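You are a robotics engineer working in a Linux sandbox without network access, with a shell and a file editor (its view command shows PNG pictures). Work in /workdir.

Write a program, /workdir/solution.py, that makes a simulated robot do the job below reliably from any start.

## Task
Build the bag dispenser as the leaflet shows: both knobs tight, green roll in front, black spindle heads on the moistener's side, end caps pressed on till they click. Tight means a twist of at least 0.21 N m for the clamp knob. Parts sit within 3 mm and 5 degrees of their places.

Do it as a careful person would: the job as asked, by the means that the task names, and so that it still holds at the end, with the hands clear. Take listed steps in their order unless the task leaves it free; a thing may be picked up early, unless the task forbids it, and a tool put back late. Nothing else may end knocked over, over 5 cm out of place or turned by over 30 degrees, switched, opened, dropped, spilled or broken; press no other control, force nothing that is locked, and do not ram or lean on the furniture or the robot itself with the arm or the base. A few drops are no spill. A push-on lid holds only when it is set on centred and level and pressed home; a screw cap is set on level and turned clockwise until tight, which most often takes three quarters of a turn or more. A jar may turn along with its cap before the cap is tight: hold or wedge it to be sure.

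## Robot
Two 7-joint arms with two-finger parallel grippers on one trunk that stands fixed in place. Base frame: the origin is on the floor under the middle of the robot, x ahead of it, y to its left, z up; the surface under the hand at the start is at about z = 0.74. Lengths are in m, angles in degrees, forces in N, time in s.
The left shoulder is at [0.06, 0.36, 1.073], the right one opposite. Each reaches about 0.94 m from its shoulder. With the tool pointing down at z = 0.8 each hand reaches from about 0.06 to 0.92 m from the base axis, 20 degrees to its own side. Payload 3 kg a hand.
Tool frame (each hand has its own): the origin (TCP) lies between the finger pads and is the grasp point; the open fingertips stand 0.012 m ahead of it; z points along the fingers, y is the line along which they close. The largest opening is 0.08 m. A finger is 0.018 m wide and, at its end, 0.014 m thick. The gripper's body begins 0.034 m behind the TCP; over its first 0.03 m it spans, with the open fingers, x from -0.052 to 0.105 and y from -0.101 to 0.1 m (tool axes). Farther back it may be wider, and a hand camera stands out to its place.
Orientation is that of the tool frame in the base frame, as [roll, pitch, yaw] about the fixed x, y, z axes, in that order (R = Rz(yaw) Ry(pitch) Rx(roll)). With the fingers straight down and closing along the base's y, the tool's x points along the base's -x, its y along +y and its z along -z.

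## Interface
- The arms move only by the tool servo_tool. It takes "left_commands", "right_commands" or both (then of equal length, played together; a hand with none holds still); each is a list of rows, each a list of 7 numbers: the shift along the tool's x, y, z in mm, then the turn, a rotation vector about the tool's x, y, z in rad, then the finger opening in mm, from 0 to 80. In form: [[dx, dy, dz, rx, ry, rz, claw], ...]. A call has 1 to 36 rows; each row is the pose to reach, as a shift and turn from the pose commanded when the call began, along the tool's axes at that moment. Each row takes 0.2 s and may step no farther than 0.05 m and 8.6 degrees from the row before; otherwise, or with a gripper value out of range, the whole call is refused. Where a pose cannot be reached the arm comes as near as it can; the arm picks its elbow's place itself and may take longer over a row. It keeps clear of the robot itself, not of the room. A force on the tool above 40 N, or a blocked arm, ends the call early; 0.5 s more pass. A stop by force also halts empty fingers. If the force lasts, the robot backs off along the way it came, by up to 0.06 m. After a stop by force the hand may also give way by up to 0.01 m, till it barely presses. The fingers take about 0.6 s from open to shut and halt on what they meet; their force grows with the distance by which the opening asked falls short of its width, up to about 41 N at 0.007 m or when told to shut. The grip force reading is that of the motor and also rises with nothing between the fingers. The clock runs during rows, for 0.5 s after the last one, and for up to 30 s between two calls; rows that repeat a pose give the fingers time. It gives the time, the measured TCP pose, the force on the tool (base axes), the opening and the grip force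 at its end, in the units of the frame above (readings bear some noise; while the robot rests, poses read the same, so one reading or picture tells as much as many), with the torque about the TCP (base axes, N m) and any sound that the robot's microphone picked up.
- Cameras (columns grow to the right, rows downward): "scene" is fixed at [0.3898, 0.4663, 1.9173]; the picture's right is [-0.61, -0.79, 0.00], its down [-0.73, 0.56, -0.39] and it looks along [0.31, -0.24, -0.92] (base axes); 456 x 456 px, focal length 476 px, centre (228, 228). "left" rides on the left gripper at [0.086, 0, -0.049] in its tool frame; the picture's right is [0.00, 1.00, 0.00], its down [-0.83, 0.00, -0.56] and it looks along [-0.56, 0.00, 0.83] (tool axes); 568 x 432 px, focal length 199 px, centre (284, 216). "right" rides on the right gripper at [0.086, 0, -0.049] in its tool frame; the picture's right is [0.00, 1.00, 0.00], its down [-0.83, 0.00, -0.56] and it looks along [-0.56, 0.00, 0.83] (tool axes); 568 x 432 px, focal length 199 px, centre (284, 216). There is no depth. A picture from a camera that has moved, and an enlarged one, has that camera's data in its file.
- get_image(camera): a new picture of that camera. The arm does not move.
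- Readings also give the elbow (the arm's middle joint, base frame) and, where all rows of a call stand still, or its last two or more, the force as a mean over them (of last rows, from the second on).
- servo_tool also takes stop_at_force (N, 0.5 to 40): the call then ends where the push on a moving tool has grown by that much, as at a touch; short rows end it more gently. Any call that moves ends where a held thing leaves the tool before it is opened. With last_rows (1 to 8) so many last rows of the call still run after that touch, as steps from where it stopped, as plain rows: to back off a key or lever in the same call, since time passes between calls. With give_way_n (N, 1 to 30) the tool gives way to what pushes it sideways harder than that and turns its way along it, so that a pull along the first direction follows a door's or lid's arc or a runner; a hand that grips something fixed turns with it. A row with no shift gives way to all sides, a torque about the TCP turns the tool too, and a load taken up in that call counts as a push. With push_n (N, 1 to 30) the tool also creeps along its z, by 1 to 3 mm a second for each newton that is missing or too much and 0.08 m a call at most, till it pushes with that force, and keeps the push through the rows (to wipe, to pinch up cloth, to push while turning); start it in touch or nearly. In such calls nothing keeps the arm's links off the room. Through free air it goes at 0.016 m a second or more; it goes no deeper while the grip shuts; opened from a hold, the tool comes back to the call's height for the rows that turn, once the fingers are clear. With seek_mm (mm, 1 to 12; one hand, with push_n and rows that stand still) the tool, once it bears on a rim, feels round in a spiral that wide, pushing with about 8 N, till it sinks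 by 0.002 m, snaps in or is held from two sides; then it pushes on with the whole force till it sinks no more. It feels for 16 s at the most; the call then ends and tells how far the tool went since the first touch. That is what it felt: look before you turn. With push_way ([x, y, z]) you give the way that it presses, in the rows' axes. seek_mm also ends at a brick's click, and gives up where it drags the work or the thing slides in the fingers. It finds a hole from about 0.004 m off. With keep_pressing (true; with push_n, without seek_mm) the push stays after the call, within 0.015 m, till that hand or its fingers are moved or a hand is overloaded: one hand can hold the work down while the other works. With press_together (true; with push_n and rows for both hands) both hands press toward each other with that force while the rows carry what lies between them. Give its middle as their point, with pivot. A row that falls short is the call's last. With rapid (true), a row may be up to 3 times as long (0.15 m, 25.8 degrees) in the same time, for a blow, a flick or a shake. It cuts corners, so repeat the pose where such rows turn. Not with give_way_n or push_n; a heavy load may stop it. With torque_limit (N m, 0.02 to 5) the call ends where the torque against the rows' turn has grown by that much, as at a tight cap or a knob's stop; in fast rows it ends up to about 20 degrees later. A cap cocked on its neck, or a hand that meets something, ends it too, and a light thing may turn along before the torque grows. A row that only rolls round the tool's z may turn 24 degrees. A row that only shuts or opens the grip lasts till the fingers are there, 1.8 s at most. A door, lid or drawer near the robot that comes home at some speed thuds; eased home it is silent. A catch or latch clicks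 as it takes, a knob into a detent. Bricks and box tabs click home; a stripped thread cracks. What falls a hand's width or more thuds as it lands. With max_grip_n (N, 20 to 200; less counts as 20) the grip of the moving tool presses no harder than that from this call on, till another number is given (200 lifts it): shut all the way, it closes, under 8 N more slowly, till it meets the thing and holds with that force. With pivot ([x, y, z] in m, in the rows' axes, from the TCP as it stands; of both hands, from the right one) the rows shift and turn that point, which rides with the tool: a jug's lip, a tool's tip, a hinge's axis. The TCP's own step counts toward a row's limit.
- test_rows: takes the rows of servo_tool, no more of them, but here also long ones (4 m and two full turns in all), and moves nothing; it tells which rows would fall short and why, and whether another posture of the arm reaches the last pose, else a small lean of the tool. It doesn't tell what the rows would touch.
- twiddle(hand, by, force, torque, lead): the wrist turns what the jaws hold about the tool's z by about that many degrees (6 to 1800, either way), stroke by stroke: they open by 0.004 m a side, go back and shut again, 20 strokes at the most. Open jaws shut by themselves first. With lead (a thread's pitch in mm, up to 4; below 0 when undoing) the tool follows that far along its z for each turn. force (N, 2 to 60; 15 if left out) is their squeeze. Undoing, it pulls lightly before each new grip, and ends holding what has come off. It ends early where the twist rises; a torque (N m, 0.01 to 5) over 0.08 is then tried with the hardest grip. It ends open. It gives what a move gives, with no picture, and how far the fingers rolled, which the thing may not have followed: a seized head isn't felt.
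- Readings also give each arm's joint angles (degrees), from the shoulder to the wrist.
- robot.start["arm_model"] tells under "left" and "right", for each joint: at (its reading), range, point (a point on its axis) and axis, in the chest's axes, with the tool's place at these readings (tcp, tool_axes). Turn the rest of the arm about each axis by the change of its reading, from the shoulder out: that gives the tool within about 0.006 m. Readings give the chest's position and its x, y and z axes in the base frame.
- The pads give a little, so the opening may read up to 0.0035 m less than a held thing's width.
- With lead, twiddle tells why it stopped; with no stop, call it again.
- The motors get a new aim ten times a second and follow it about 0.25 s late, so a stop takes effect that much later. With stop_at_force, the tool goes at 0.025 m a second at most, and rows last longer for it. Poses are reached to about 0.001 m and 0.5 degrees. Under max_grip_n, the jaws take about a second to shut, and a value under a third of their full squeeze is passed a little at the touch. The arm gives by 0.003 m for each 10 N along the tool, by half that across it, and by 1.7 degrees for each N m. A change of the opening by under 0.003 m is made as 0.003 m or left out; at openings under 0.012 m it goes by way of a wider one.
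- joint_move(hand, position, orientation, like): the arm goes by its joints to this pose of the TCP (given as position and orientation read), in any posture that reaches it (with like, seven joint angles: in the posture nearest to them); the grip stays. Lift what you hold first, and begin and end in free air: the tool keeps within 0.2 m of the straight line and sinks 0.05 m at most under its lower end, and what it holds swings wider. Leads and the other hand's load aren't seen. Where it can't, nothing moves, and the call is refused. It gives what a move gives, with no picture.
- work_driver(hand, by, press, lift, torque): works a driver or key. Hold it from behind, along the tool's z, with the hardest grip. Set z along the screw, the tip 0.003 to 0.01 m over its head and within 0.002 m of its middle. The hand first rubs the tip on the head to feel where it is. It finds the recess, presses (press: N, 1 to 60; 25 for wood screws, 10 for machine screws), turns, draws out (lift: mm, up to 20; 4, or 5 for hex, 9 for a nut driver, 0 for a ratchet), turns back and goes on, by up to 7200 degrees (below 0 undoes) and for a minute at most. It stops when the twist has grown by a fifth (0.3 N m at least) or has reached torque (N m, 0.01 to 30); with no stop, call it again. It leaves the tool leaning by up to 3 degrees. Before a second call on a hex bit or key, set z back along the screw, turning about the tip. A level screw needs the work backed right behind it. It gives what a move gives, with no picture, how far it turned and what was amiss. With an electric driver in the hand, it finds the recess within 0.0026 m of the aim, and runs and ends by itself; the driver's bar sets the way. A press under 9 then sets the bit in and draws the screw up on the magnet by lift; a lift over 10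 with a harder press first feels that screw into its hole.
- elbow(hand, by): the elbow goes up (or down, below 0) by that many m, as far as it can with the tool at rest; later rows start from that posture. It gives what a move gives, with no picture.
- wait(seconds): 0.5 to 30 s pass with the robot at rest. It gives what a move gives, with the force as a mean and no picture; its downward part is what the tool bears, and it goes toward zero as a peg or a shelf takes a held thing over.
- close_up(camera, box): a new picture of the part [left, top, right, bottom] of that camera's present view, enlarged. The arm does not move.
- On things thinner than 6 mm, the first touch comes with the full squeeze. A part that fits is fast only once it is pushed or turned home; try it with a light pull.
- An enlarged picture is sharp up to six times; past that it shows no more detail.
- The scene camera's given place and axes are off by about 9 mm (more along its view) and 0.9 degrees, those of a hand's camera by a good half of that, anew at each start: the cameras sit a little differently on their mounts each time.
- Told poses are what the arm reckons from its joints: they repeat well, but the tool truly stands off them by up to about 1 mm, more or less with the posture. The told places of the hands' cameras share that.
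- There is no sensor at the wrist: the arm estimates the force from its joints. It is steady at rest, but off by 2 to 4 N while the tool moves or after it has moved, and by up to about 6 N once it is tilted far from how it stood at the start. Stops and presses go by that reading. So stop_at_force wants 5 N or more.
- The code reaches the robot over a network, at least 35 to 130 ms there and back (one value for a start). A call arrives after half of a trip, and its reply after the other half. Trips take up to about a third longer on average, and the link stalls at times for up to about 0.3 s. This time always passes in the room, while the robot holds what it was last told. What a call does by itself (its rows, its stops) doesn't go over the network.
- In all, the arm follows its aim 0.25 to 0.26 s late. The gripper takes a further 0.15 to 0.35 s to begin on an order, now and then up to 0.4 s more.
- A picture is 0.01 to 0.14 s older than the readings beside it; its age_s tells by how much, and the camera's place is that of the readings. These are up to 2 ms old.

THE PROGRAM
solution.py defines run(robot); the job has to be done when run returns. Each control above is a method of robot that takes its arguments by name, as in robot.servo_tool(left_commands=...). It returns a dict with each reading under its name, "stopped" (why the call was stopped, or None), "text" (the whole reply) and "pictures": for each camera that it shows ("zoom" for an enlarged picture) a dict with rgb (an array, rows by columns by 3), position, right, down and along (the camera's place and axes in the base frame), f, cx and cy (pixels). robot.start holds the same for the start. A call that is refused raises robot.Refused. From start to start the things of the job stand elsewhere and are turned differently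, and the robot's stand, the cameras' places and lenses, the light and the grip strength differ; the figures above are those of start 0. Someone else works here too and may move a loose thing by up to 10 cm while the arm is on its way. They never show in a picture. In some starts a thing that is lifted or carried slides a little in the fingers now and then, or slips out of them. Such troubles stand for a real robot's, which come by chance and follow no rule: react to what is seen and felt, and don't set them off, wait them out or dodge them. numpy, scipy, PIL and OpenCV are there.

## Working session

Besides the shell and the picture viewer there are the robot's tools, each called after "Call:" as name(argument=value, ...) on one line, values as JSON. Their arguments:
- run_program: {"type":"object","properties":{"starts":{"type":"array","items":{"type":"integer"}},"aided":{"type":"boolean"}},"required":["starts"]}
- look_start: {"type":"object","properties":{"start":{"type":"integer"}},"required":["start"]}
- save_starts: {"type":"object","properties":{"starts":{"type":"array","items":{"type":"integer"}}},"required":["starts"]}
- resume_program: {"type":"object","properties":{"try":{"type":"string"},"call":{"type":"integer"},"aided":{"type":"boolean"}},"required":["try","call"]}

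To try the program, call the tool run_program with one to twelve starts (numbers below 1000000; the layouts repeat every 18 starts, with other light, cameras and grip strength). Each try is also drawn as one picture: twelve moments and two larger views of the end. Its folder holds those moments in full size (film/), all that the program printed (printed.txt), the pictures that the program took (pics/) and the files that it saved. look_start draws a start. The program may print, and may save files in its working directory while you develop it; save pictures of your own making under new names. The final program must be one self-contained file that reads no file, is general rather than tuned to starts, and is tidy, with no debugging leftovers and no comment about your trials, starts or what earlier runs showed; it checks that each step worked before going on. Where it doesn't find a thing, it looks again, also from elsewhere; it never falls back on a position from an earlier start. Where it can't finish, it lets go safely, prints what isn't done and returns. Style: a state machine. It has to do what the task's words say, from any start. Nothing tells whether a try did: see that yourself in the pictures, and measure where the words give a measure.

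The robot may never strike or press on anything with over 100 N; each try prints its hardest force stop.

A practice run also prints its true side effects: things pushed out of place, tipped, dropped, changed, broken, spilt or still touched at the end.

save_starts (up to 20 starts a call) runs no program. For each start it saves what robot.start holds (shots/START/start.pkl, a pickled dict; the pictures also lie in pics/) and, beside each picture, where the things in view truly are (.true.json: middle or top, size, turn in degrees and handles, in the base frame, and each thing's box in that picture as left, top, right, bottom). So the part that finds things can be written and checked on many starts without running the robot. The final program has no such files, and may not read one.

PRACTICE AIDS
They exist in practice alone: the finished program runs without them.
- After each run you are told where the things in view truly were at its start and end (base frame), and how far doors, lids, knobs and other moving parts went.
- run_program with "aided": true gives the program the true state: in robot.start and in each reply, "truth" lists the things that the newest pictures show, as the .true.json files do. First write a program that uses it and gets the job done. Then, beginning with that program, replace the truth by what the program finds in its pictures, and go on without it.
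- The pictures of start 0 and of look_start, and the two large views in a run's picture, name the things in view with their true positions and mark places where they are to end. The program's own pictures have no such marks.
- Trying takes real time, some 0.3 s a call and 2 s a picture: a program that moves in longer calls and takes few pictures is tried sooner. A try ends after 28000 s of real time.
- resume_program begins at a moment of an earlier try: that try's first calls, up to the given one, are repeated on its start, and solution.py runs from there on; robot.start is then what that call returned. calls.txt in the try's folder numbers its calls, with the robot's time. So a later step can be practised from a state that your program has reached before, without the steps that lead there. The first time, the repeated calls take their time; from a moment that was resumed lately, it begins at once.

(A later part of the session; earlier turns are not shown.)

```bash
cd /workdir && cat src/e_world.py
```

```text
# ---------------------------------------------------------------- the parts' places on the base

KNOB_SEAT, THREAD = BASE_TOP + FOOT_TOP, 7.0
AXIS, HEAD_END, CAP_END, CAP_SNAP = BASE_TOP + HOLE[1], 85.0, 87.0, 2.3
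SKEW = -0.9  # how far a cheek can turn on its pins
MOISTENER_PLACE = drawn(*RING, BASE_TOP)


def cheek_place(side, skew=0.0):
    return drawn(side * PIN, 0, BASE_TOP, 90 - 90 * side + skew) @ drawn(WALL - PIN, 0, 0)


def knob_place(side):
    return drawn(side * STUD, 0, KNOB_SEAT)


def roll_place(y):
    return drawn(0, y, AXIS - 4)


def spindle_place(y):
    return drawn(HEAD_END - 20, y, AXIS, 180)


def cap_place(y):
    return drawn(10 - CAP_END, y, AXIS - 0.7)


def plate_place(side):
    return drawn(-side * NOTCH * math.radians(SKEW), side * NOTCH, BASE_TOP + NOTCH_FLOOR - LAP, SKEW * (1 - PIN / WALL))


ROLLS = ((RED_ROLL, HOLE[0]), (GREEN_ROLL, -HOLE[0]))
PLATES = ((NOTICE, 1), (TONGUE, -1))
PLACES = ([(kind, place(side)) for kind, place in ((CHEEK, cheek_place), (KNOB, knob_place)) for side in (1, -1)]
          + [entry for roll, y in ROLLS for entry in ((roll, roll_place(y)), (SPINDLE, spindle_place(y)), (CAP, cap_place(y)))]
          + [(kind, plate_place(side)) for kind, side in PLATES] + [(MOISTENER, MOISTENER_PLACE)])
LAID_IN = (CHEEK, NOTICE, TONGUE, MOISTENER)
WAYS_IN = {KNOB: Z * THREAD, CAP: X * -5.0, SPINDLE: X * -6.0}


# ---------------------------------------------------------------- the table and what stands on it

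STOCK = ((BASE, 1), (LEAFLET, 1), (CHEEK, 2), (RED_ROLL, 1), (GREEN_ROLL, 1), (FULL_REST, 1), (FULL_BLOCK, 1),
         (MOISTENER, 1), (KNOB, 2), (CAP, 2))
MOVABLES = ((CHEEK, 2), (RED_ROLL, 1), (GREEN_ROLL, 1), (MOISTENER, 1), (REST, 1), (SPINDLE, 2), (KNOB, 2), (CAP, 2),
            (NOTICE, 1), (TONGUE, 1))
SLOTS = {NOTICE: drawn(0, SLOT, SLOT_FLOOR), TONGUE: drawn(0, -SLOT, SLOT_FLOOR)}
SURVEY = ((0.66, 0.46, 0), (0.74, 0.38, 140), (0.72, 0.20, 20), (0.66, 0.06, 75))
SURVEY_MIDDLE, SURVEY_HEIGHT = 0.1, 0.98
SURE, LIKELY = 0.3, 0.22  # the support that a part needs when it is searched for, and where it is expected


def leanings(pose):
    """The poses that a plate may have in its slot."""
    return [pose @ frame(axes=rot(X, angle)) for angle in np.arange(-10, 11, 2.5)]


class World:
    """What is known of the things on the table, and how the hands get about between them."""

    def __init__(self, robot):
        self.left, self.right = self.arms = [Arm(robot, name) for name in HANDS]
        self.left.other, self.right.other = self.right, self.left
        self.things, self.tried = [], collections.Counter()
        self.base = self.block = self.top = None

    def all_of(self, kind):
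        return [thing for thing in self.things if thing.kind is kind]

    def loose(self, kind):
        return [thing for thing in self.all_of(kind) if thing not in self.base.riders]

    def offset(self, part, place):
        """By how much a part is off its place, along the axes of the base."""
        return (inv(self.base.pose) @ part.pose)[:3, 3] - place[:3, 3]

    def fitted(self, kind, place):
        return next((part for part in self.base.riders
                     if part.kind is kind and np.linalg.norm(self.offset(part, place)) < 0.012), None)

    def mount(self, part, place):
        if part.holder:
            part.holder.let_go()
        part.pose, part.doubted = self.base.pose @ place, False
        self.base.riders.append(part)
        self.tried.clear()

    def tour(self, shift=0.0):
        """Pictures of the whole table from both hands."""
        views = []
        self.park(self.right)
        for arm in (self.right, self.left):
            self.park(arm.other)
            for x, aside, turn in SURVEY:
                place = (x - shift, SURVEY_MIDDLE + arm.side * (aside + shift), SURVEY_HEIGHT)
                self.travel(arm, posture(place, -turn * arm.side))
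                views.append(arm.look())
        return views

    def take_stock(self, views):
        """Finds every thing and the true places of the cameras; gives the kinds that were not all found."""
        for arm in self.arms:
            arm.mount, arm.table_tone = MOUNT, table_tone([view for view in views if view.arm is arm])
        fit(Overview(views).find(BASE, 1, []), views, [], (8, 6, 5, 4, 3, 2, 2), arms=self.arms)
        overview = Overview(views)
        self.top, self.things = overview.top, []
        for kind, count in STOCK:
            self.things += overview.find(kind, count, self.things)
        missing = [kind for kind, count in STOCK if len(self.all_of(kind)) < count]
        if not missing:
            parts = [thing for thing in self.things if thing.kind is not LEAFLET]
            fit(parts, views, self.things, (3, 2, 1.5, 1.5), arms=self.arms)
            self.base = self.all_of(BASE)[0]
            self.unpack(*self.all_of(FULL_REST), *self.all_of(FULL_BLOCK))
        return missing

    def unpack(self, rest, block):
        """Tells apart the holders and what they hold."""
        self.block = Part(BLOCK, block.pose)
        self.block.riders = [Part(kind, block.pose @ slot) for kind, slot in SLOTS.items()]
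        self.things = [thing for thing in self.things if thing not in (rest, block)] + [self.block, *self.block.riders]
        self.things += [Part(REST, rest.pose)] + [Part(SPINDLE, rest.pose @ drawn(*cradle)) for cradle in CRADLES]

    def retake_stock(self, views):
        """Looks whether the things are still where they were, and searches for the others; gives the kinds not found."""
        overview, carriers = Overview(views, self.top), (self.base, self.block)
        for carrier in carriers:
            carrier.riders = [rider for rider in carrier.riders if not rider.doubted]
        carried = [thing for carrier in carriers for thing in (carrier, *carrier.riders)]
        others = [thing for thing in self.things if thing not in carried and thing.kind is not LEAFLET]
        self.things = self.all_of(LEAFLET) + carried
        missing = [carrier.kind for carrier in carriers if not self.follow(carrier, overview)]
        for thing in others:
            before = thing.pose
            fit([thing], views, self.things + [other for other in others if not other.doubted])
            if not thing.doubted and thing.support >= SURE and gap(before, thing.pose)[0] < 0.005:
                self.things.append(thing)
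        for (kind, place), thing in itertools.product(PLACES, others):
            if thing.kind is kind and thing not in self.things and not self.fitted(kind, place):
                self.reclaim(thing, place, views)
        for kind, count in MOVABLES:
            if not self.search(views, kind, count, [thing.pose for thing in others if thing.kind is kind]):
                missing.append(kind)
        return missing

    def follow(self, carrier, overview):
        """Finds the base or the block where it was, or where it has been moved to."""
        before, others = carrier.pose, [thing for thing in self.things if thing is not carrier and thing not in carrier.riders]
        kind = FULL_BLOCK if carrier is self.block and len(carrier.riders) > 1 else carrier.kind
        poses = [min(guess.pose, guess.pose @ drawn(0, 0, 0, 180), key=lambda pose: gap(before, pose)[1])
                 for guess in overview.find(kind, 1, others)]
        rings = [[shifted(before, reach * way) for way in circle(Z, count)] for reach, count in ((0.03, 4), (0.07, 8))]
        for starts, spreads in (([before] + poses, ROUGH), *((ring, (20, 16) + WIDE) for ring in rings)):
            fit_best(carrier, starts, overview.views, others, spreads, ON_TABLE)
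            fit([carrier], overview.views, others, ROUGH, ON_TABLE)
            if np.mean([member.support for member in (carrier, *carrier.riders)]) >= SURE:
                return True
        carrier.move_to(before)
        return False

    def reclaim(self, part, place, views):
        """Looks whether a missing part is in a place on the base, or on its way into it, and then counts it as mounted."""
        before, way = part.pose, WAYS_IN.get(part.kind)
        places = [place] if way is None else [place @ drawn(*share * way) for share in np.linspace(0, 1, 8)]
        poses = [self.base.pose @ place for place in places]
        fit_best(part, poses[::3], views, self.things, FINE, ASTRAY)
        if part.support >= SURE / 2:
            views = self.look_round(part)
            fit([self.base], views, self.things + [part], FINE, AS_SEEN)
            fit_best(part, poses, views, self.things, ROUGH[3:] + FINE[2:], ASTRAY)
            place = min(places, key=lambda place: np.linalg.norm(self.offset(part, place)))
            log('   reclaim', part.kind.name, part.support, self.offset(part, place) / MM)  # DEV
            if part.support >= SURE and np.linalg.norm(self.offset(part, place)) < (2.5 * MM if part.kind in LAID_IN else 5 * MM):
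                self.things.append(part)
                return self.mount(part, place)
        part.pose = before

    def search(self, views, kind, count, hints):
        """Makes up the number of a kind, from the table upward; tells whether all are found."""
        hints = hints + leanings(self.block.pose @ SLOTS[kind])[::2] if kind in SLOTS else hints
        overview = Overview(views, self.top, list(self.things))
        for lift in (0.0, 0.02, 0.05, 0.09):
            short = count - len(self.all_of(kind))
            for guess in overview.find(kind, short + 1, self.things, hints, lift) if short else ():
                if len(self.all_of(kind)) < count and self.examine(guess):
                    self.things.append(guess)
            hints = []
        return len(self.all_of(kind)) == count

    def examine(self, part):
        """Finds out from close by how a part lies; tells whether it is there."""
        views, ways, pose = self.look_round(part), part.kind.rests + part.kind.falls, part.pose
        if part.shape.radius < 0.04:
            poses = [part.turned(rot(Z, yaw) @ rest[:3, :3]) for rest, yaws in ways for yaw in yaws]
        else:
            poses = [part.turned(pose[:3, :3] @ rot(X, angle)) for angle in ((0, 8, -8, 180) if part.kind in SLOTS else (0,))]
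        fit_best(part, poses, views, self.things, ROUGH[:4] + ROUGH + FINE[3:], TUMBLED)
        log('   examine', part.kind.name, round(part.support, 2), P(part.pose))  # DEV
        found = part.support >= SURE and not any(part.overlaps(thing) for thing in self.things)
        if found:
            self.settle(part, 2.5 * MM, 7)
        return found

    def settle(self, part, distance, angle):
        """Takes a part to be in its slot, or in one of its rests on the table, if it is nearly so."""
        if part.kind in SLOTS and self.in_slot(part):
            part.pose = flat(*part.pose[:2, 3], heading(part.pose[:3, 0]), TABLE + SLOT_FLOOR * MM)
            self.block.riders.append(part)
            return
        spot = min((part.lying(rest) for rest, _ in part.kind.rests + part.kind.falls), key=lambda spot: gap(part.pose, spot) @ np.array([2000, 1]))
        if np.all(np.array(gap(part.pose, spot)) < (distance, angle)):
            part.pose = spot

    def in_slot(self, plate):
        x, y, z = (inv(self.block.pose) @ plate.pose)[:3, 3] / MM
        return abs(x) < 6 and abs(abs(y) - SLOT) < 5 and abs(z - SLOT_FLOOR) < 4 and plate.pose[2, 2] > 0.96

    def distance(self, shape, pose, skip=()):
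        """How far a shape at a pose keeps from every thing, up to FAR."""
        middle = apply(pose, shape.middle)
        return min([clearance(shape, pose, thing.shape, thing.pose) for thing in self.things if thing not in skip
                    and np.linalg.norm(thing.middle - middle) < shape.radius + thing.shape.radius + FAR], default=FAR)

    def room(self, arm, tool, opening, skip=()):
        """How far a hand at a pose keeps from the things and the table."""
        hand = arm.hand(opening)
        return min(self.distance(hand, tool, skip), apply(tool, hand.cloud)[:, 2].min() - TABLE + 2 * MM)

    def room_laden(self, arm, tool):
        room = self.room(arm, tool, max(arm.opening, arm.claw * MM), [arm.load])
        if arm.load:
            pose = tool @ inv(arm.pose) @ arm.load.pose
            height = apply(pose, arm.load.shape.cloud)[:, 2].min() - TABLE
            room = min(room, height, self.distance(arm.load.shape, pose, [arm.load]))
        return room

    def travel(self, arm, goal, claw=None):
        """Takes a hand and its load to a pose, as high over the things between as it has to be, and gently when laden."""
        arm.claw = arm.claw if claw is None else min(claw, 80.0)
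        ends = arm.pose, goal
        wanted = [min(0.012, self.room_laden(arm, end) - 1 * MM) for end in ends]
        for height in max(end[2, 3] for end in ends) + np.arange(0, 0.2, 0.02):
            up, over = (arm.drawn_in(shifted(end, (height - end[2, 3]) * Z)) for end in ends)
            crossing = arm.between(up, over, 0.015, 6)
            needs = [min(0.012, *(room + np.linalg.norm(pose[:3, 3] - end[:3, 3]) / 4 for room, end in zip(wanted, ends)))
                     for pose in crossing]
            if all(self.room_laden(arm, pose) >= need for pose, need in zip(crossing, needs)):
                break
        corners = [pose for pose, end in ((up, arm.pose), (over, goal)) if gap(pose, end)[0] > 2 * MM]
        arm.move(*corners, goal, step=0.015 if arm.load else 0.03)

    def park(self, arm):
        goal = posture(PARKED * (1, arm.side, 1), 0)
        if gap(arm.pose, goal)[0] > 0.02:
            self.travel(arm, goal)
            arm.unwind()

    def visit(self, arm, goal, claw=None):
        """Travels, once the other hand is out of the way."""
        nearest = min(arm.side * (pose[1, 3] - arm.other.pose[1, 3]) for pose in (arm.pose, goal))
        if nearest < 0.36 and not arm.other.load:
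            self.park(arm.other)
        self.travel(arm, goal, claw)

    def look_round(self, part):
        """Close pictures of a part from up to three sides."""
        options = []
        for arm, lean in itertools.product(self.arms, (0, 15, 30)):
            outward = unit((part.middle - arm.shoulder) * (1, 1, 0))
            turns = arm.middle_turn(part.pose) + np.array([-110, 0, 110])
            tools = [[posture(part.middle, turn, lean * np.cross(outward, Z)) @ drawn(0, 0, -back - 0.6 * part.shape.radius / MM)
                      for back in (75, 105, 135, 165)] for turn in turns]
            tools = [next((tool for tool in row if arm.strain(tool) < 0.85 and self.room(arm, tool, 0.08) > 0.015), None) for row in tools]
            options.append((arm, [tool for tool in tools if tool is not None], lean / 100 + gap(frame(arm.shoulder), part.pose)[0]))
        arm, tools, _ = min(options, key=lambda option: option[2] - len(option[1]))
        views = []
        for tool in tools:
            self.visit(arm, tool, 80)
            views.append(arm.look(part.middle, 1.1 * part.shape.radius + 0.015))
        return views

    def measure(self, arm, part, spreads=ROUGH[2:] + FINE[2:], play=ON_TABLE):
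        """Looks closely at a part from where the hand is; tells whether it is there.

        An end cap looks much alike from all sides, and a plate leans either way in its slot, so each way is tried.
        """
        before, view = part.pose, arm.look(part.middle, 1.1 * part.shape.radius + 0.008)
        slotted, poses = part in self.block.riders, [before]
        if slotted:
            play, poses = ANY_WAY, leanings(before)
        elif part.kind is CAP and (abs(before[:3, 0] @ arm.pose[:3, 1]) < 0.5 if part.holder else upright(part)):
            axis, angles = (before[:3, 2], (0, 180)) if part.holder else (Z, CLOCK)
            poses = [part.turned(rot(axis, angle) @ before[:3, :3]) for angle in angles]
        fit_best(part, poses, [view], self.things, spreads, play)
        if slotted:
            part.pose = flat(*part.pose[:2, 3], heading(part.pose[:3, 0]), before[2, 3])
        if part.support < LIKELY:
            part.move_to(before)
        return part.support >= LIKELY
```

```bash
cd /workdir && cat src/f_handling.py
```

```text
# ---------------------------------------------------------------- picking and placing

Grip = collections.namedtuple("Grip", "pose width spare cost")
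Plan = collections.namedtuple("Plan", "arm grip pick place")
HOVER = 0.065


def grips(points, closing, width, spare, tilts=(0, 12, -12, 25, -25, 40, -40), way=-Z, back=0.0):
    """Grips on points of a drawing, the first point being the best, with the camera on either side."""
    found = []
    for (rank, point), sign, tilt in itertools.product(enumerate(points), (1, -1), tilts):
        fingers = rot(closing, tilt) @ way
        axes = np.column_stack([np.cross(sign * closing, fingers), sign * closing, fingers])
        found.append(Grip(frame((point - back * fingers) * MM, axes), width * MM, spare * MM, 0.4 * rank))
    return found


def edge_grips(height):
    """Grips across a plate that lies flat, near one end and with the camera beyond that end."""
    return [grip for way, x in itertools.product((Y, -Y), (52, -52))
            for grip in grips([(x, 0, height / 2)], Z, height, min(12, 80 - height), (0, 15, -15), way, 9.8) if grip.pose[0, 0] * x > 0]


def wide_or_narrow(options, spare, cost):
    """Adds the same grips with less room to spare between the open fingers."""
    return options + [grip._replace(spare=spare * MM, cost=grip.cost + cost) for grip in options]


ANY_TILT = range(-180, 180, 15)
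ROLL_GRIPS = wide_or_narrow(grips([(0, 0, 5), (-20, 0, 5), (20, 0, 5)], Y, 51.6, 14, (0, 12, -12)), 6, 0.2)
GRIPS = {
    CHEEK: grips([(0, y, 75) for y in (0, 20, -20, 40, -40, 55, -55)], X, 5, 28),
    KNOB: grips([(0, 0, 30)], Y, 29.5, 16),
    SPINDLE: grips([(-13, 0, 6)], Y, 23.5, 14),
    RED_ROLL: ROLL_GRIPS,
    GREEN_ROLL: ROLL_GRIPS,
    CAP: grips([(-2, 0, 5)], Y, 22.4, 16) + [grip._replace(cost=1) for grip in grips([(0, 0, 5)], X, 20, 14)],
    NOTICE: wide_or_narrow(grips([(0, 0, 65), (30, 0, 65), (-30, 0, 65)], Y, 5, 40), 20, 1.5),
    TONGUE: wide_or_narrow(grips([(0, 0, 27.5), (30, 0, 30), (-30, 0, 30)], Y, 4.6, 28), 16, 1.5),
    MOISTENER: grips([(0, 0, 23)], Y, 40, 14),
}
RESCUE_GRIPS = {
    CHEEK: (grips([(60, y, 2.5) for y in (0, 22, -22)], Z, 5, 22, way=-X) + grips([(-8, y, 2.5) for y in (0, 22, -22)], Z, 5, 16, way=X, back=7)
            + grips([(0, y, 80) for y in (68, -68, 79, -79)], X, 5, 28, (0, 25, -25, 40, -40, 55, -55))),
    KNOB: grips([(0, 0, 24)], Y, 29.5, 14, ANY_TILT, back=6) + grips([(0, 0, 5)], Y, 17.8, 18, (120, 135, 150, -120, -135, -150), back=6),
    SPINDLE: grips([(-11, 0, 0)], Y, 23.5, 14, ANY_TILT, back=6) + grips([(x, 0, 0) for x in (25, 45, 65)], Y, 12, 14, back=7),
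    RED_ROLL: grips([(35, 0, 0)], Y, 51.6, 14, ANY_TILT, back=5) + grips([(-35, 0, 0)], Y, 51.6, 14, ANY_TILT, back=5),
    CAP: grips([(3, 0, 0)], Y, 22.4, 14, ANY_TILT, back=7) + grips([(-3, 0, 0)], Y, 22.4, 14, ANY_TILT, back=7),
    NOTICE: edge_grips(75),
    TONGUE: edge_grips(32),
    MOISTENER: grips([(0, 0, 16)], Y, 40, 14, ANY_TILT, back=6),
}
RESCUE_GRIPS[GREEN_ROLL] = RESCUE_GRIPS[RED_ROLL]
ROUND_ABOUT = {KNOB: Z, MOISTENER: Z, SPINDLE: X, CAP: X, RED_ROLL: X, GREEN_ROLL: X}
REVERSIBLE = (RED_ROLL, GREEN_ROLL, TONGUE)
THIN = 0.006


def alike(kind, pose):
    """The poses in which a part looks and works the same."""
    axis, turns = ROUND_ABOUT.get(kind), [np.eye(3)]
    if axis is not None:
        across = np.cross(pose[2, :3], axis)
        level = np.degrees(np.arctan2(np.cross(Y, across) @ axis, across[1])) if np.linalg.norm(across) > 0.3 else 0.0
        turns = [rot(axis, level + angle) for angle in range(0, 360, 15)]
    if kind in REVERSIBLE:
        turns += [turn @ rot(Z, 180) for turn in turns]
    return [pose @ frame(axes=turn) for turn in turns]


def upright(part):
    return max(pose[2, 2] for pose in alike(part.kind, part.pose)) > 0.9


def anyhow(tool):
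    return True


class Handler(World):
    """Takes parts up, carries them and puts them down."""

    def ranked(self, arm, tools, extras=itertools.repeat(0.0)):
        """The tool poses that are in reach, cheapest first."""
        found = []
        for tool, extra in zip(tools, extras):
            if tool[2, 2] < -0.48:
                strain = arm.strain(tool)
                if strain < 1:
                    found.append((extra + np.linalg.norm(lean_of(tool)) / 35 + strain + abs(arm.turn_of(tool) - arm.middle_turn(tool)) / 500, tool))
        return sorted(found, key=lambda option: option[0])

    def first_clear(self, arm, options, opening, skip=(), least=1.5 * MM):
        """The cheapest option that the hand can come down to."""
        best = np.inf, None
        for cost, tool in options:
            if cost >= best[0]:
                break
            room = min(self.room(arm, tool @ drawn(0, 0, -back), opening, skip) for back in (0, 15, 35))
            cost += 60 * max(0.0, 0.005 - room)
            if room > least and cost < best[0] and arm.strain(tool @ drawn(0, 0, -HOVER / MM)) < 1:
                best = cost, tool
        return best

    def picks(self, arm, part, grip):
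        """The tool poses for a grip. A thin wall that stands free swings into fingers that come at it aslant."""
        tools = [pose @ grip.pose for pose in alike(part.kind, part.pose)]
        swings = (0, 10, -10, 20, -20, 30, -30, 38, -38) if grip.width < THIN and part not in self.block.riders else (0,)
        swung = [frame(tool[:3, 3], rot(unit(np.cross(tool[:3, 1], Z)), swing) @ tool[:3, :3]) if swing else tool
                 for tool in tools for swing in swings]
        return self.ranked(arm, swung, itertools.cycle(np.abs(swings) / 40))

    def yielding(self, part):
        """A roll next to a roll makes way for a finger that comes down between them."""
        rolls = self.loose(RED_ROLL) + self.loose(GREEN_ROLL)
        return [roll for roll in rolls if roll is not part] if part in rolls else []

    def choose(self, part, target, arms=None, options=None, needs=anyhow):
        """The best hand and grip with which a part can be taken from where it is and put at a target.

        A grip that has been tried again and again since the last part went on is given up for another.
        """
        drafts = []
        for arm, grip in itertools.product(arms or self.arms, options or GRIPS[part.kind]):
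            picks = self.picks(arm, part, grip)
            places = picks and self.ranked(arm, filter(needs, [pose @ grip.pose for pose in alike(part.kind, target)]))
            if places:
                cost = grip.cost + 0.5 * max(0, self.tried[arm, id(grip)] - 1)
                drafts.append((cost + picks[0][0] + places[0][0], cost, arm, grip, picks, places))
        best, yielding = (np.inf, None), self.yielding(part)
        for bound, own_cost, arm, grip, picks, places in sorted(drafts, key=lambda draft: draft[0]):
            if bound < best[0]:
                cost_there, place = self.first_clear(arm, places, grip.width + 0.004, [part], 0.5 * MM)
                if cost_there == np.inf:
                    continue
                cost_here, pick = self.first_clear(arm, picks, grip.width + grip.spare)
                if pick is None and yielding and grip.spare < 0.01:
                    picks = [(cost + 2, tool) for cost, tool in picks if self.room(arm, tool, 0.0, [part]) > 2 * MM]
                    cost_here, pick = self.first_clear(arm, picks, grip.width + grip.spare, yielding)
                if own_cost + cost_here + cost_there < best[0]:
                    best = own_cost + cost_here + cost_there, Plan(arm, grip, pick, place)
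        return best[1]

    def take(self, part, planner):
        """Takes up a part as a planner wants it, after a last look from above; gives the plan, if there is one."""
        for _ in range(3):
            plan, before = planner(), part.pose
            if not plan:
                return None
            log('take', part.kind.name, plan.arm.name, P(plan.pick), P(plan.place))  # DEV
            self.visit(plan.arm, plan.pick @ drawn(0, 0, -HOVER / MM), (plan.grip.width + plan.grip.spare) / MM)
            if not self.measure(plan.arm, part):
                break
            distance, angle = gap(before, part.pose)
            if distance < 0.008 and angle < 10:
                self.tried[plan.arm, id(plan.grip)] += 1
                self.grasp(part, plan.arm, plan.grip, part.pose @ inv(before) @ plan.pick)
                held_at = apply(inv(part.pose), plan.arm.pose[:3, 3])
                sunk = max(0.0, TABLE - apply(part.pose, part.shape.cloud)[:, 2].min())
                plan.arm.move(shifted(plan.arm.pose, (0.035 + sunk) * Z), step=0.01)
                self.check_load(plan.arm, ROUGH[1:] + FINE[2:])
                plan.arm.true_up(0.6 * apply(inv(plan.arm.pose) @ part.pose, held_at)[1] * (part.support > 0.4))
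                return plan
        raise Lost(part)

    def grasp(self, part, arm, grip, tool):
        near = tool @ drawn(0, 0, -35)
        if arm.play(arm.between(arm.pose, near, 0.005) + arm.between(near, tool, 0.005), stop_at_force=15)["stopped"]:
            raise Lost(part)
        arm.settle(tool, 0.6 * MM)
        arm.set_claw(0)
        if not -0.005 < arm.opening - grip.width < 0.003:
            raise Lost(part)
        for carrier in self.things:
            carrier.riders = [rider for rider in carrier.riders if rider is not part]
        if part.holder:
            part.holder.let_go()
        arm.load, part.holder, arm.width = part, arm, arm.opening
        part.fast = False
        if grip.width < THIN:
            part.pose = arm.pose @ inv(grip.pose)

    def check_load(self, arm, spreads=ROUGH[3:] + FINE[2:]):
        """Measures how a part sits in the fingers."""
        if not self.measure(arm, arm.load, spreads):
            raise Lost(arm.load)

    def release(self, arm, spare=0.005):
        """Opens a little and draws the hand back."""
        arm.set_claw((arm.opening + 2 * MM + spare) / MM)
        arm.let_go()
        back = arm.pose @ drawn(0, 0, -HOVER / MM)
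        arm.play(arm.between(arm.pose, back, 0.015))
        if gap(arm.pose, back)[0] > HOVER / 2:
            raise Trouble(f"the {arm.name} hand cannot draw back")

    def tool_for(self, arm, target, like):
        """The tool pose nearest to a given one that puts the load at a target."""
        tool = min((pose @ inv(arm.load.pose) @ arm.pose for pose in alike(arm.load.kind, target)), key=lambda tool: gap(tool, like)[1])
        if gap(tool, like)[1] > 20 or self.room(arm, tool, arm.opening, [arm.load, arm.other.load]) < -1.5 * MM:
            raise Trouble(f"the {arm.load.kind.name} sits awry in the fingers")
        return tool

    def free_spots(self, part, pose, keep_off=()):
        """Places on the table for a part, nearest first, away from all else and from the base's way."""
        here = pose[:2, 3]
        places = [np.array([x, y]) for x in np.arange(self.top.front + 0.05, 0.9, 0.025) for y in np.arange(-0.4, 0.56, 0.025)]
        for place in sorted(places, key=lambda place: np.linalg.norm(place - here)):
            spot = shifted(pose, np.r_[place - here, 0])
            if (apply(spot, part.shape.cloud)[:, 0].min() > self.top.front + 0.025 and self.distance(part.shape, spot, [part]) >= FAR
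                    and all(clearance(part.shape, spot, *taken) >= FAR for taken in keep_off)):
                yield spot

    def put_down(self, arm, spot, like, clear=0.005):
        """Sets the load down; from a height of clear on, it goes by touch."""
        part = arm.load
        self.visit(arm, shifted(self.tool_for(arm, spot, like), (clear + 0.02) * Z))
        self.measure(arm, part)
        above = shifted(self.tool_for(arm, spot, like), clear * Z)
        arm.move(above, step=0.01)
        arm.settle(above)
        arm.feel(-(clear + 1 * MM) * Z, 7)
        self.release(arm, 0.012)
        part.pose = spot
        self.settle(part, 0.02, 30)
        return self.measure(arm, part) or self.measure(arm, part, WIDE)

    def unload(self, arm):
        """Empties a hand: a plate goes back into its slot if it can, anything else onto a free spot of the table."""
        part = arm.load
        poses = sorted((part.lying(rest) for rest, _ in part.kind.rests[:1] + part.kind.falls[:2]), key=lambda pose: gap(pose, part.pose)[1])
        poses.append(shifted(part.pose, (TABLE - apply(part.pose, part.shape.cloud)[:, 2].min()) * Z))
        slots = [self.block.pose @ SLOTS[part.kind]] if part.kind in SLOTS else []
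        for spot in itertools.chain(slots, *(self.free_spots(part, pose) for pose in poses)):
            tools = self.ranked(arm, [pose @ inv(part.pose) @ arm.pose for pose in alike(part.kind, spot)])
            _, tool = self.first_clear(arm, tools, arm.opening + 0.014, [part])
            if tool is not None:
                self.put_down(arm, spot, tool, 0.005 if spot[2, 3] < TABLE + 0.004 or not slots else 0.015)
                return
        raise Trouble(f"there is no place to put the {part.kind.name} down")

    def shift_to(self, part, spots):
        """Carries a part to the first of some spots that a hand can bring it to."""
        options = GRIPS[part.kind] if upright(part) else []
        if not self.lifts(part, options):
            options = options + [plan.grip for plan in self.rescues(part)]
        for spot in spots if options else ():
            plan = self.take(part, lambda: self.choose(part, spot, options=options))
            if plan:
                if not self.put_down(plan.arm, spot, plan.place):
                    raise Lost(part)
                return
        raise Trouble(f"there is no place to which a hand can bring the {part.kind.name}")

    def spots_for(self, part, poses, planner):
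        """Free spots, near some poses, from which a planner would know how to go on with a part."""
        spots = itertools.chain(*zip(*(itertools.islice(self.free_spots(part, pose), 0, 240, 3 + len(poses)) for pose in poses)))
        for spot in spots:
            lies, part.pose = part.pose, spot
            plan, part.pose = planner(), lies
            if plan:
                yield spot

    def relay(self, part, target, planner):
        """Puts a part down, turned like its target or as it is, where a planner can go on with it."""
        poses = [flat(*place[:2], heading(pose[:3, 0])) @ part.kind.rests[0][0]
                 for pose in (target, part.pose) for place in (target[:3, 3], (target[:3, 3] + part.middle) / 2)]
        self.shift_to(part, self.spots_for(part, poses, planner))

    def stand_up(self, part, target):
        """Turns a fallen round part the right way up. One that is upside down or hemmed in is first laid elsewhere.

        A cap that stands on end is let go a little aslant, since no hand can lean far enough to lay it flat.
        """
        def righted():
            usual = flat(*part.middle[:2], heading(target[:3, 0])) @ part.kind.rests[0][0]
            return [usual @ frame(2.5 * MM * Z, rot(Y, tilt)) for tilt in (20, -20)] if part.kind is CAP else [usual]

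        def planner():
            return any(self.choose(part, pose, options=RESCUE_GRIPS[part.kind]) for pose in righted())

        near = itertools.islice(self.spots_for(part, righted(), lambda: True), 20)
        laid = [part.lying(rest, turn) for rest, turns in part.kind.falls[:2] for turn in turns[::2]]
        self.shift_to(part, itertools.chain(near, self.spots_for(part, laid, planner)))

    def set_aside(self, part, keep_off):
        self.shift_to(part, itertools.islice(self.free_spots(part, part.pose, keep_off), 0, 40, 2))

    def rescues(self, part):
        return self.lifts(part, RESCUE_GRIPS[part.kind])

    def lifts(self, part, options):
        """The ways in which a part can be lifted at all with some grips, the best first."""
        found = []
        for arm, grip in itertools.product(self.arms, options):
            cost, pick = self.first_clear(arm, self.picks(arm, part, grip), grip.width + grip.spare)
            if pick is not None:
                found.append((grip.cost + cost, Plan(arm, grip, pick, pick)))
        return [plan for _, plan in sorted(found, key=lambda option: option[0])]

    def meeting(self, giver, change, opening):
        """A pose for a laden hand at which the other, offset from it by a change, can take over; each leans to its own side."""
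        down, across = unit(Z + change[:3, 2]), unit(Z - change[:3, 2])
        axes = np.column_stack([-Z, -giver.side * Y, -giver.side * X]) @ np.array([down, across, np.cross(down, across)])
        for height, y, x in itertools.product((0.11, 0.17, 0.24), (-0.15, 0.2, 0.03), (0.68, 0.6)):
            mine = frame((x, y, TABLE + height) - axes @ change[:3, 3] / 2, axes)
            if (len(self.ranked(giver, [mine, mine @ drawn(0, 0, -65)]) + self.ranked(giver.other, [mine @ change, mine @ change @ drawn(0, 0, -130)])) == 4
                    and min(self.room_laden(giver, mine), self.room(giver.other, mine @ change, opening, [giver.load])) > 0.015):
                return mine
        return None

    def pass_on(self, giver, target):
        """Passes the load in mid-air to the other hand, in a grip in which it can go to a target; gives the plan."""
        taker, part, options = giver.other, giver.load, []
        for grip in GRIPS[part.kind]:
            places = self.ranked(taker, [pose @ grip.pose for pose in alike(part.kind, target)])
            cost, place = self.first_clear(taker, places, grip.width + 0.004, [part], 0.5 * MM)
            options += [(grip.cost + cost, grip, inv(giver.pose) @ part.pose @ drawn(0, 0, 0, turn) @ grip.pose, place)
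                        for turn in ((0, 180) if part.kind in SLOTS else (0,))]
        for cost, grip, change, place in sorted(options, key=lambda option: option[0]):
            opening = grip.width + grip.spare
            if cost == np.inf or any(clearance(giver.hand(), np.eye(4), taker.hand(opening), change @ drawn(0, 0, -back)) < FAR for back in (0, 30)):
                continue
            mine = self.meeting(giver, change, opening)
            if mine is not None:
                log('pass', part.kind.name, giver.name, P(mine), P(mine @ change))  # DEV
                on_part = inv(part.pose) @ giver.pose @ change
                self.park(taker)
                self.travel(giver, mine)
                self.check_load(giver)
                self.travel(taker, part.pose @ on_part @ drawn(0, 0, -130), opening / MM)
                self.grasp(part, taker, grip, part.pose @ on_part)
                self.release(giver, 0.01)
                self.park(giver)
                self.check_load(taker, ROUGH[1:] + FINE[2:])
                return Plan(taker, grip, None, place)
        raise Trouble(f"the {part.kind.name} cannot be passed from hand to hand")

    def drag_clear(self, part):
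        """Presses shut fingers on a fallen plate that cannot be gripped, and draws it to where it can be."""
        flat_down = min((part.lying(frame(2.5 * MM * Z, rot(X, angle))) for angle in (90, -90)), key=lambda pose: gap(pose, part.pose)[1])
        for spot in self.spots_for(part, [flat_down], lambda: self.rescues(part)):
            way = (apply(spot, part.shape.middle) - part.middle) * (1, 1, 0)
            for arm in sorted(self.arms, key=lambda arm: np.linalg.norm(part.middle - arm.shoulder)):
                tools = [posture(part.middle + 0.024 * Z, turn, lean * np.cross(unit((part.middle - arm.shoulder) * (1, 1, 0)), Z))
                         for turn, lean in itertools.product(CLOCK, (0, 15, 30))]
                tools = [tool for tool in tools if all(self.room(arm, shifted(tool, k * way / 3), 0.0, [part]) > 0.012 for k in (1, 2, 3))]
                _, tool = self.first_clear(arm, self.ranked(arm, tools), 0.0, [part], 0.012)
                if tool is not None and arm.strain(shifted(tool, way)) < 1:
                    log('drag', part.kind.name, P(tool), way)  # DEV
                    self.visit(arm, shifted(tool, 0.03 * Z), 0)
                    arm.feel(-0.045 * Z, 7)
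                    arm.play(arm.between(arm.pose, shifted(arm.pose, way), 0.005), push_n=9, push_way=(-arm.pose[2, :3]).tolist())
                    arm.move(shifted(arm.pose, 0.05 * Z), step=0.01)
                    part.pose = spot
                    if not self.measure(arm, part, WIDE):
                        raise Lost(part)
                    return
        raise Trouble(f"the {part.kind.name} lies where no hand can get it")

    def bring(self, part, target, planner):
        """Works a part that no hand can take straight to a target nearer to it; gives a plan once it is in the right hand."""
        if upright(part):
            return self.relay(part, target, planner)
        if part.kind in ROUND_ABOUT:
            return self.stand_up(part, target)
        plan = self.take(part, lambda: next(iter(self.rescues(part)), None))
        return self.pass_on(plan.arm, target) if plan else self.drag_clear(part)
```

```bash
cd /workdir && cat src/g_base.py
```

```text
# ---------------------------------------------------------------- turning the base to face the robot

FACING, STEP_TURN, STEP_LENGTH, AXLE = -90.0, 5.0, 0.015, 0.145
BEST_PLACE = np.array([0.665, 0.04])
FIXTURES = (LEAFLET, REST, BLOCK, NOTICE, TONGUE, SPINDLE)
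ELBOW_ROOM = Shape(30)
ELBOW_ROOM.rod((0, 0, 55), (0, 0, 100), 100)
Step = collections.namedtuple("Step", "x y turns stud move")


class Route:
    """A way for the base to a place where both hands can work on it with its front toward the robot.

    A hand lifts one stud a little; the base then trails on its far edge like a cart on its axle.
    """

    def __init__(self, world):
        self.world, self.yaw = world, heading(world.base.pose[:3, 0])
        others = [thing for thing in world.things if thing is not world.base]
        self.fixed = footprints([thing for thing in others if thing.kind in FIXTURES])
        self.movable = footprints([thing for thing in others if thing.kind not in FIXTURES])
        self.plate = np.stack(np.meshgrid(np.linspace(-0.142, 0.142, 21), np.linspace(-0.088, 0.088, 13), [0]), -1).reshape(-1, 3)
        self.offsets = functools.cache(self.offsets)

    def offsets(self, turns):
        cells = np.round(self.plate @ rot(Z, self.yaw + turns * STEP_TURN).T / CELL).astype(int)
        return cells[:, 0] * self.fixed.shape[1] + cells[:, 1]

    def pose(self, step):
        return flat(step.x, step.y, self.yaw + step.turns * STEP_TURN)

    def rooms(self, step):
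        row, column = round((step.x - AREA[0][0]) / CELL), round((step.y - AREA[0][1]) / CELL)
        cells = self.offsets(step.turns) + row * self.fixed.shape[1] + column
        return self.fixed.take(cells, mode="clip").min(), self.movable.take(cells, mode="clip").min()

    def askew(self, step):
        return abs(wrap(self.yaw + step.turns * STEP_TURN - FACING))

    def will_do(self, step, slack=0.0):
        """Facing the robot, well on the table, and with its back within the left hand's reach."""
        return (self.askew(step) < 3 + 300 * slack and step.x > self.world.top.front + 0.095 - slack and step.y < 0.14 + slack
                and math.hypot(step.x + 0.012, 0.36 - step.y) < 0.775 + slack)

    def inset(self, step):
        """How far the studs, pins and ring keep from the table's edge, on which they can catch."""
        yaw = math.radians(self.yaw + step.turns * STEP_TURN)
        cos, sin = math.cos(yaw), math.sin(yaw)
        nearest = min(-STUD * abs(cos) - 4, -83 * abs(cos) - 24 * abs(sin) - 3, RING[0] * cos - RING[1] * sin - 24.5)
        return step.x + nearest * MM - self.world.top.front

    def stretch(self, step, stud):
        """How far a stud is from the nearer shoulder."""
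        yaw, arm = math.radians(self.yaw + step.turns * STEP_TURN), stud * STUD * MM
        return math.hypot(step.x + arm * math.cos(yaw) - 0.06, abs(step.y + arm * math.sin(yaw)) - 0.36)

    def following(self, step):
        yaw = math.radians(self.yaw + step.turns * STEP_TURN)
        for stud, move in itertools.product((1, -1), ((1, 0), (-1, 0), (0, 1), (0, -1))):
            ahead = STEP_LENGTH * move[0] - stud * AXLE
            axle = step.x + ahead * math.cos(yaw), step.y + ahead * math.sin(yaw)
            after = yaw + math.radians(STEP_TURN) * move[1]
            cos, sin = stud * math.cos(after), stud * math.sin(after)
            x, y = axle[0] + AXLE * cos, axle[1] + AXLE * sin
            on_table = min(x - 0.035, axle[0] - 0.088 * abs(sin) - 0.006) > self.world.top.front and abs(y) < 0.3
            following = Step(x, y, step.turns + move[1], stud, move)
            if on_table and max(self.stretch(step, stud), self.stretch(following, stud)) < 0.78:
                yield following

    def plan(self, stud=0):
        """The steps from where the base is; none if it may stay. Loose parts may lie in their way."""
        start = Step(*self.world.base.pose[:2, 3], 0, stud, None)
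        if self.will_do(start, 0.006):
            return []
        margins = np.minimum(0.012, np.array(self.rooms(start)) - CELL / 2)
        queue, seen, order = [(0.0, 0, 0.0, (start,), False)], set(), itertools.count(1)
        while queue:
            _, _, cost, steps, arrived = heapq.heappop(queue)
            last = steps[-1]
            key = round(last.x / 0.008), round(last.y / 0.008), last.turns, last.stud
            if arrived:
                return list(steps[1:])
            if key in seen or abs(last.turns) * STEP_TURN > 280:
                continue
            seen.add(key)
            if self.will_do(last):
                total = cost + 3 * math.hypot(last.x - BEST_PLACE[0], 0.6 * (last.y - BEST_PLACE[1]))
                heapq.heappush(queue, (total, next(order), total, steps, True))
            for step in self.following(last):
                fixed, movable = self.rooms(step)
                if fixed >= margins[0]:
                    tightness = 1 + 100 * max(0.0, 0.03 - min(fixed, movable)) + 0.5 * (self.inset(step) < 0.008)
                    total = (cost + (0.022 if step.move[1] else 0.015) * tightness + 0.12 * (movable < margins[1])
                             + 0.4 * (step.stud != last.stud) + 0.08 * (step.move != last.move))
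                    heapq.heappush(queue, (total + 0.008 * self.askew(step), next(order), total, steps + (step,), False))
        raise Trouble("there is no way to turn the base toward the robot")

    def swept(self, steps):
        """The room that the base and the hand on its stud take up along some steps."""
        return [(shape, self.pose(step) @ drawn(x * step.stud, 0, 0)) for step in steps for shape, x in ((BASE.shape, 0), (ELBOW_ROOM, STUD))]

    def in_the_way(self, steps):
        base = self.world.base
        return [thing for thing in self.world.things if thing is not base and thing.kind not in FIXTURES
                and min(clearance(base.shape, self.pose(step), thing.shape, thing.pose) for step in steps)
                < min(0.006, clearance(base.shape, base.pose, thing.shape, thing.pose) - 3 * MM)]


class Hauler(Handler):
    stud = 0

    def stud_tool(self, pose, stud, angle, height=26):
        """The tool on a stud of the base, turned by an angle against the base."""
        return posture(apply(pose, np.array([stud * STUD, 0, height]) * MM), heading(pose[:3, 0]) + angle)

    def steps_followed(self, arm, angle, route, leg):
        """The leading steps through which one grip on a stud can go."""
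        tool = self.stud_tool(self.base.pose, leg[0].stud, angle)
        if arm.strain(tool) > 1 or self.room(arm, tool, 0.024, [self.base]) < 0.006:
            return []
        for count, step in enumerate(leg):
            before, tool = tool, self.stud_tool(route.pose(step), step.stud, angle)
            if (arm.strain(tool) > 1 or abs(arm.turn_of(tool) - arm.turn_of(before)) > 90
                    or self.room(arm, tool, 0.024, [self.base]) < 0.006):
                return leg[:count]
        return leg

    def haul(self, route, steps):
        """Takes a stud and leads the base through a run of like steps; gives the number of steps done.

        The stud creeps out along the pads, so the fingers close as nearly as they can along the way it goes.
        """
        stud, move = steps[0].stud, steps[0].move
        run = list(itertools.takewhile(lambda step: (step.stud, step.move) == (stud, move), steps[:7]))
        insets = [route.inset(step) for step in run]
        climbs = min(insets) < 0.025 and insets[-1] >= insets[0]
        options = []
        for arm, angle in itertools.product(self.arms, range(0, 360, 15)):
            skew = abs(wrap(angle - 90 * move[0], 180))
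            leg = self.steps_followed(arm, angle, route, run[:3] if climbs or skew > 15 else run)
            distance, turn = gap(arm.pose, self.stud_tool(self.base.pose, stud, angle))
            if leg:
                options.append((skew / 20 + distance * 4 + turn / 100 - len(leg), skew, arm, angle, leg))
        if not options:
            tool = self.stud_tool(self.base.pose, stud, 0)
            self.set_aside(min(self.loose(CHEEK), key=lambda cheek: gap(cheek.pose, tool)[0]), route.swept(steps))
            return 0
        _, skew, arm, angle, leg = min(options, key=lambda option: option[0])
        self.visit(arm, shifted(self.stud_tool(self.base.pose, stud, angle), 0.04 * Z), 24)
        if not self.measure(arm, self.base, ROUGH):
            raise Lost(self.base)
        tool = self.stud_tool(self.base.pose, stud, angle)
        arm.move(tool, step=0.015)
        arm.set_claw(0)
        if not 0.004 < arm.opening < 0.011:
            raise Lost(self.base)
        tools = [tool] + [self.stud_tool(route.pose(step), stud, angle) for step in leg]
        tools[-1] = shifted(tools[-1], 1.5 * MM * unit(tools[-1][:3, 3] - tools[-2][:3, 3]))
        corners = [tool] + [shifted(corner, (0.011 if climbs else 0.007) * Z) for corner in tools] + [tools[-1]]
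        pace = 0.004 if climbs or skew > 15 else 0.01
        reply = arm.play([pose for a, b in zip(corners, corners[1:]) for pose in arm.between(a, b, pace)], tool)
        log('   haul', len(leg), move, arm.name, angle, skew, arm.force, round(arm.opening*1000,1), P(arm.pose))  # DEV
        self.base.pose = route.pose(leg[-1])
        arm.set_claw(24)
        arm.move(shifted(arm.pose, 0.04 * Z), step=0.015)
        if reply["stopped"] or not self.measure(arm, self.base, WIDE):
            raise Lost(self.base)
        return len(leg)

    def square_base(self):
        """Follows a route for as long as the base keeps to it; tells whether the base is in place."""
        route = Route(self)
        steps = route.plan(self.stud)
        if not steps:
            return True
        blockers = route.in_the_way(steps)
        log('route', len(steps), [b.kind.name for b in blockers], P(self.base.pose))  # DEV
        if blockers:
            self.set_aside(blockers[0], route.swept(steps))
        while steps and not blockers:
            count = self.haul(route, steps)
            if not count:
                break
            distance, askew = gap(self.base.pose, route.pose(steps[count - 1]))
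            self.stud, steps = steps[0].stud, steps[count:]
            if distance > 0.007 or askew > 2.5:
                break
        return False
```

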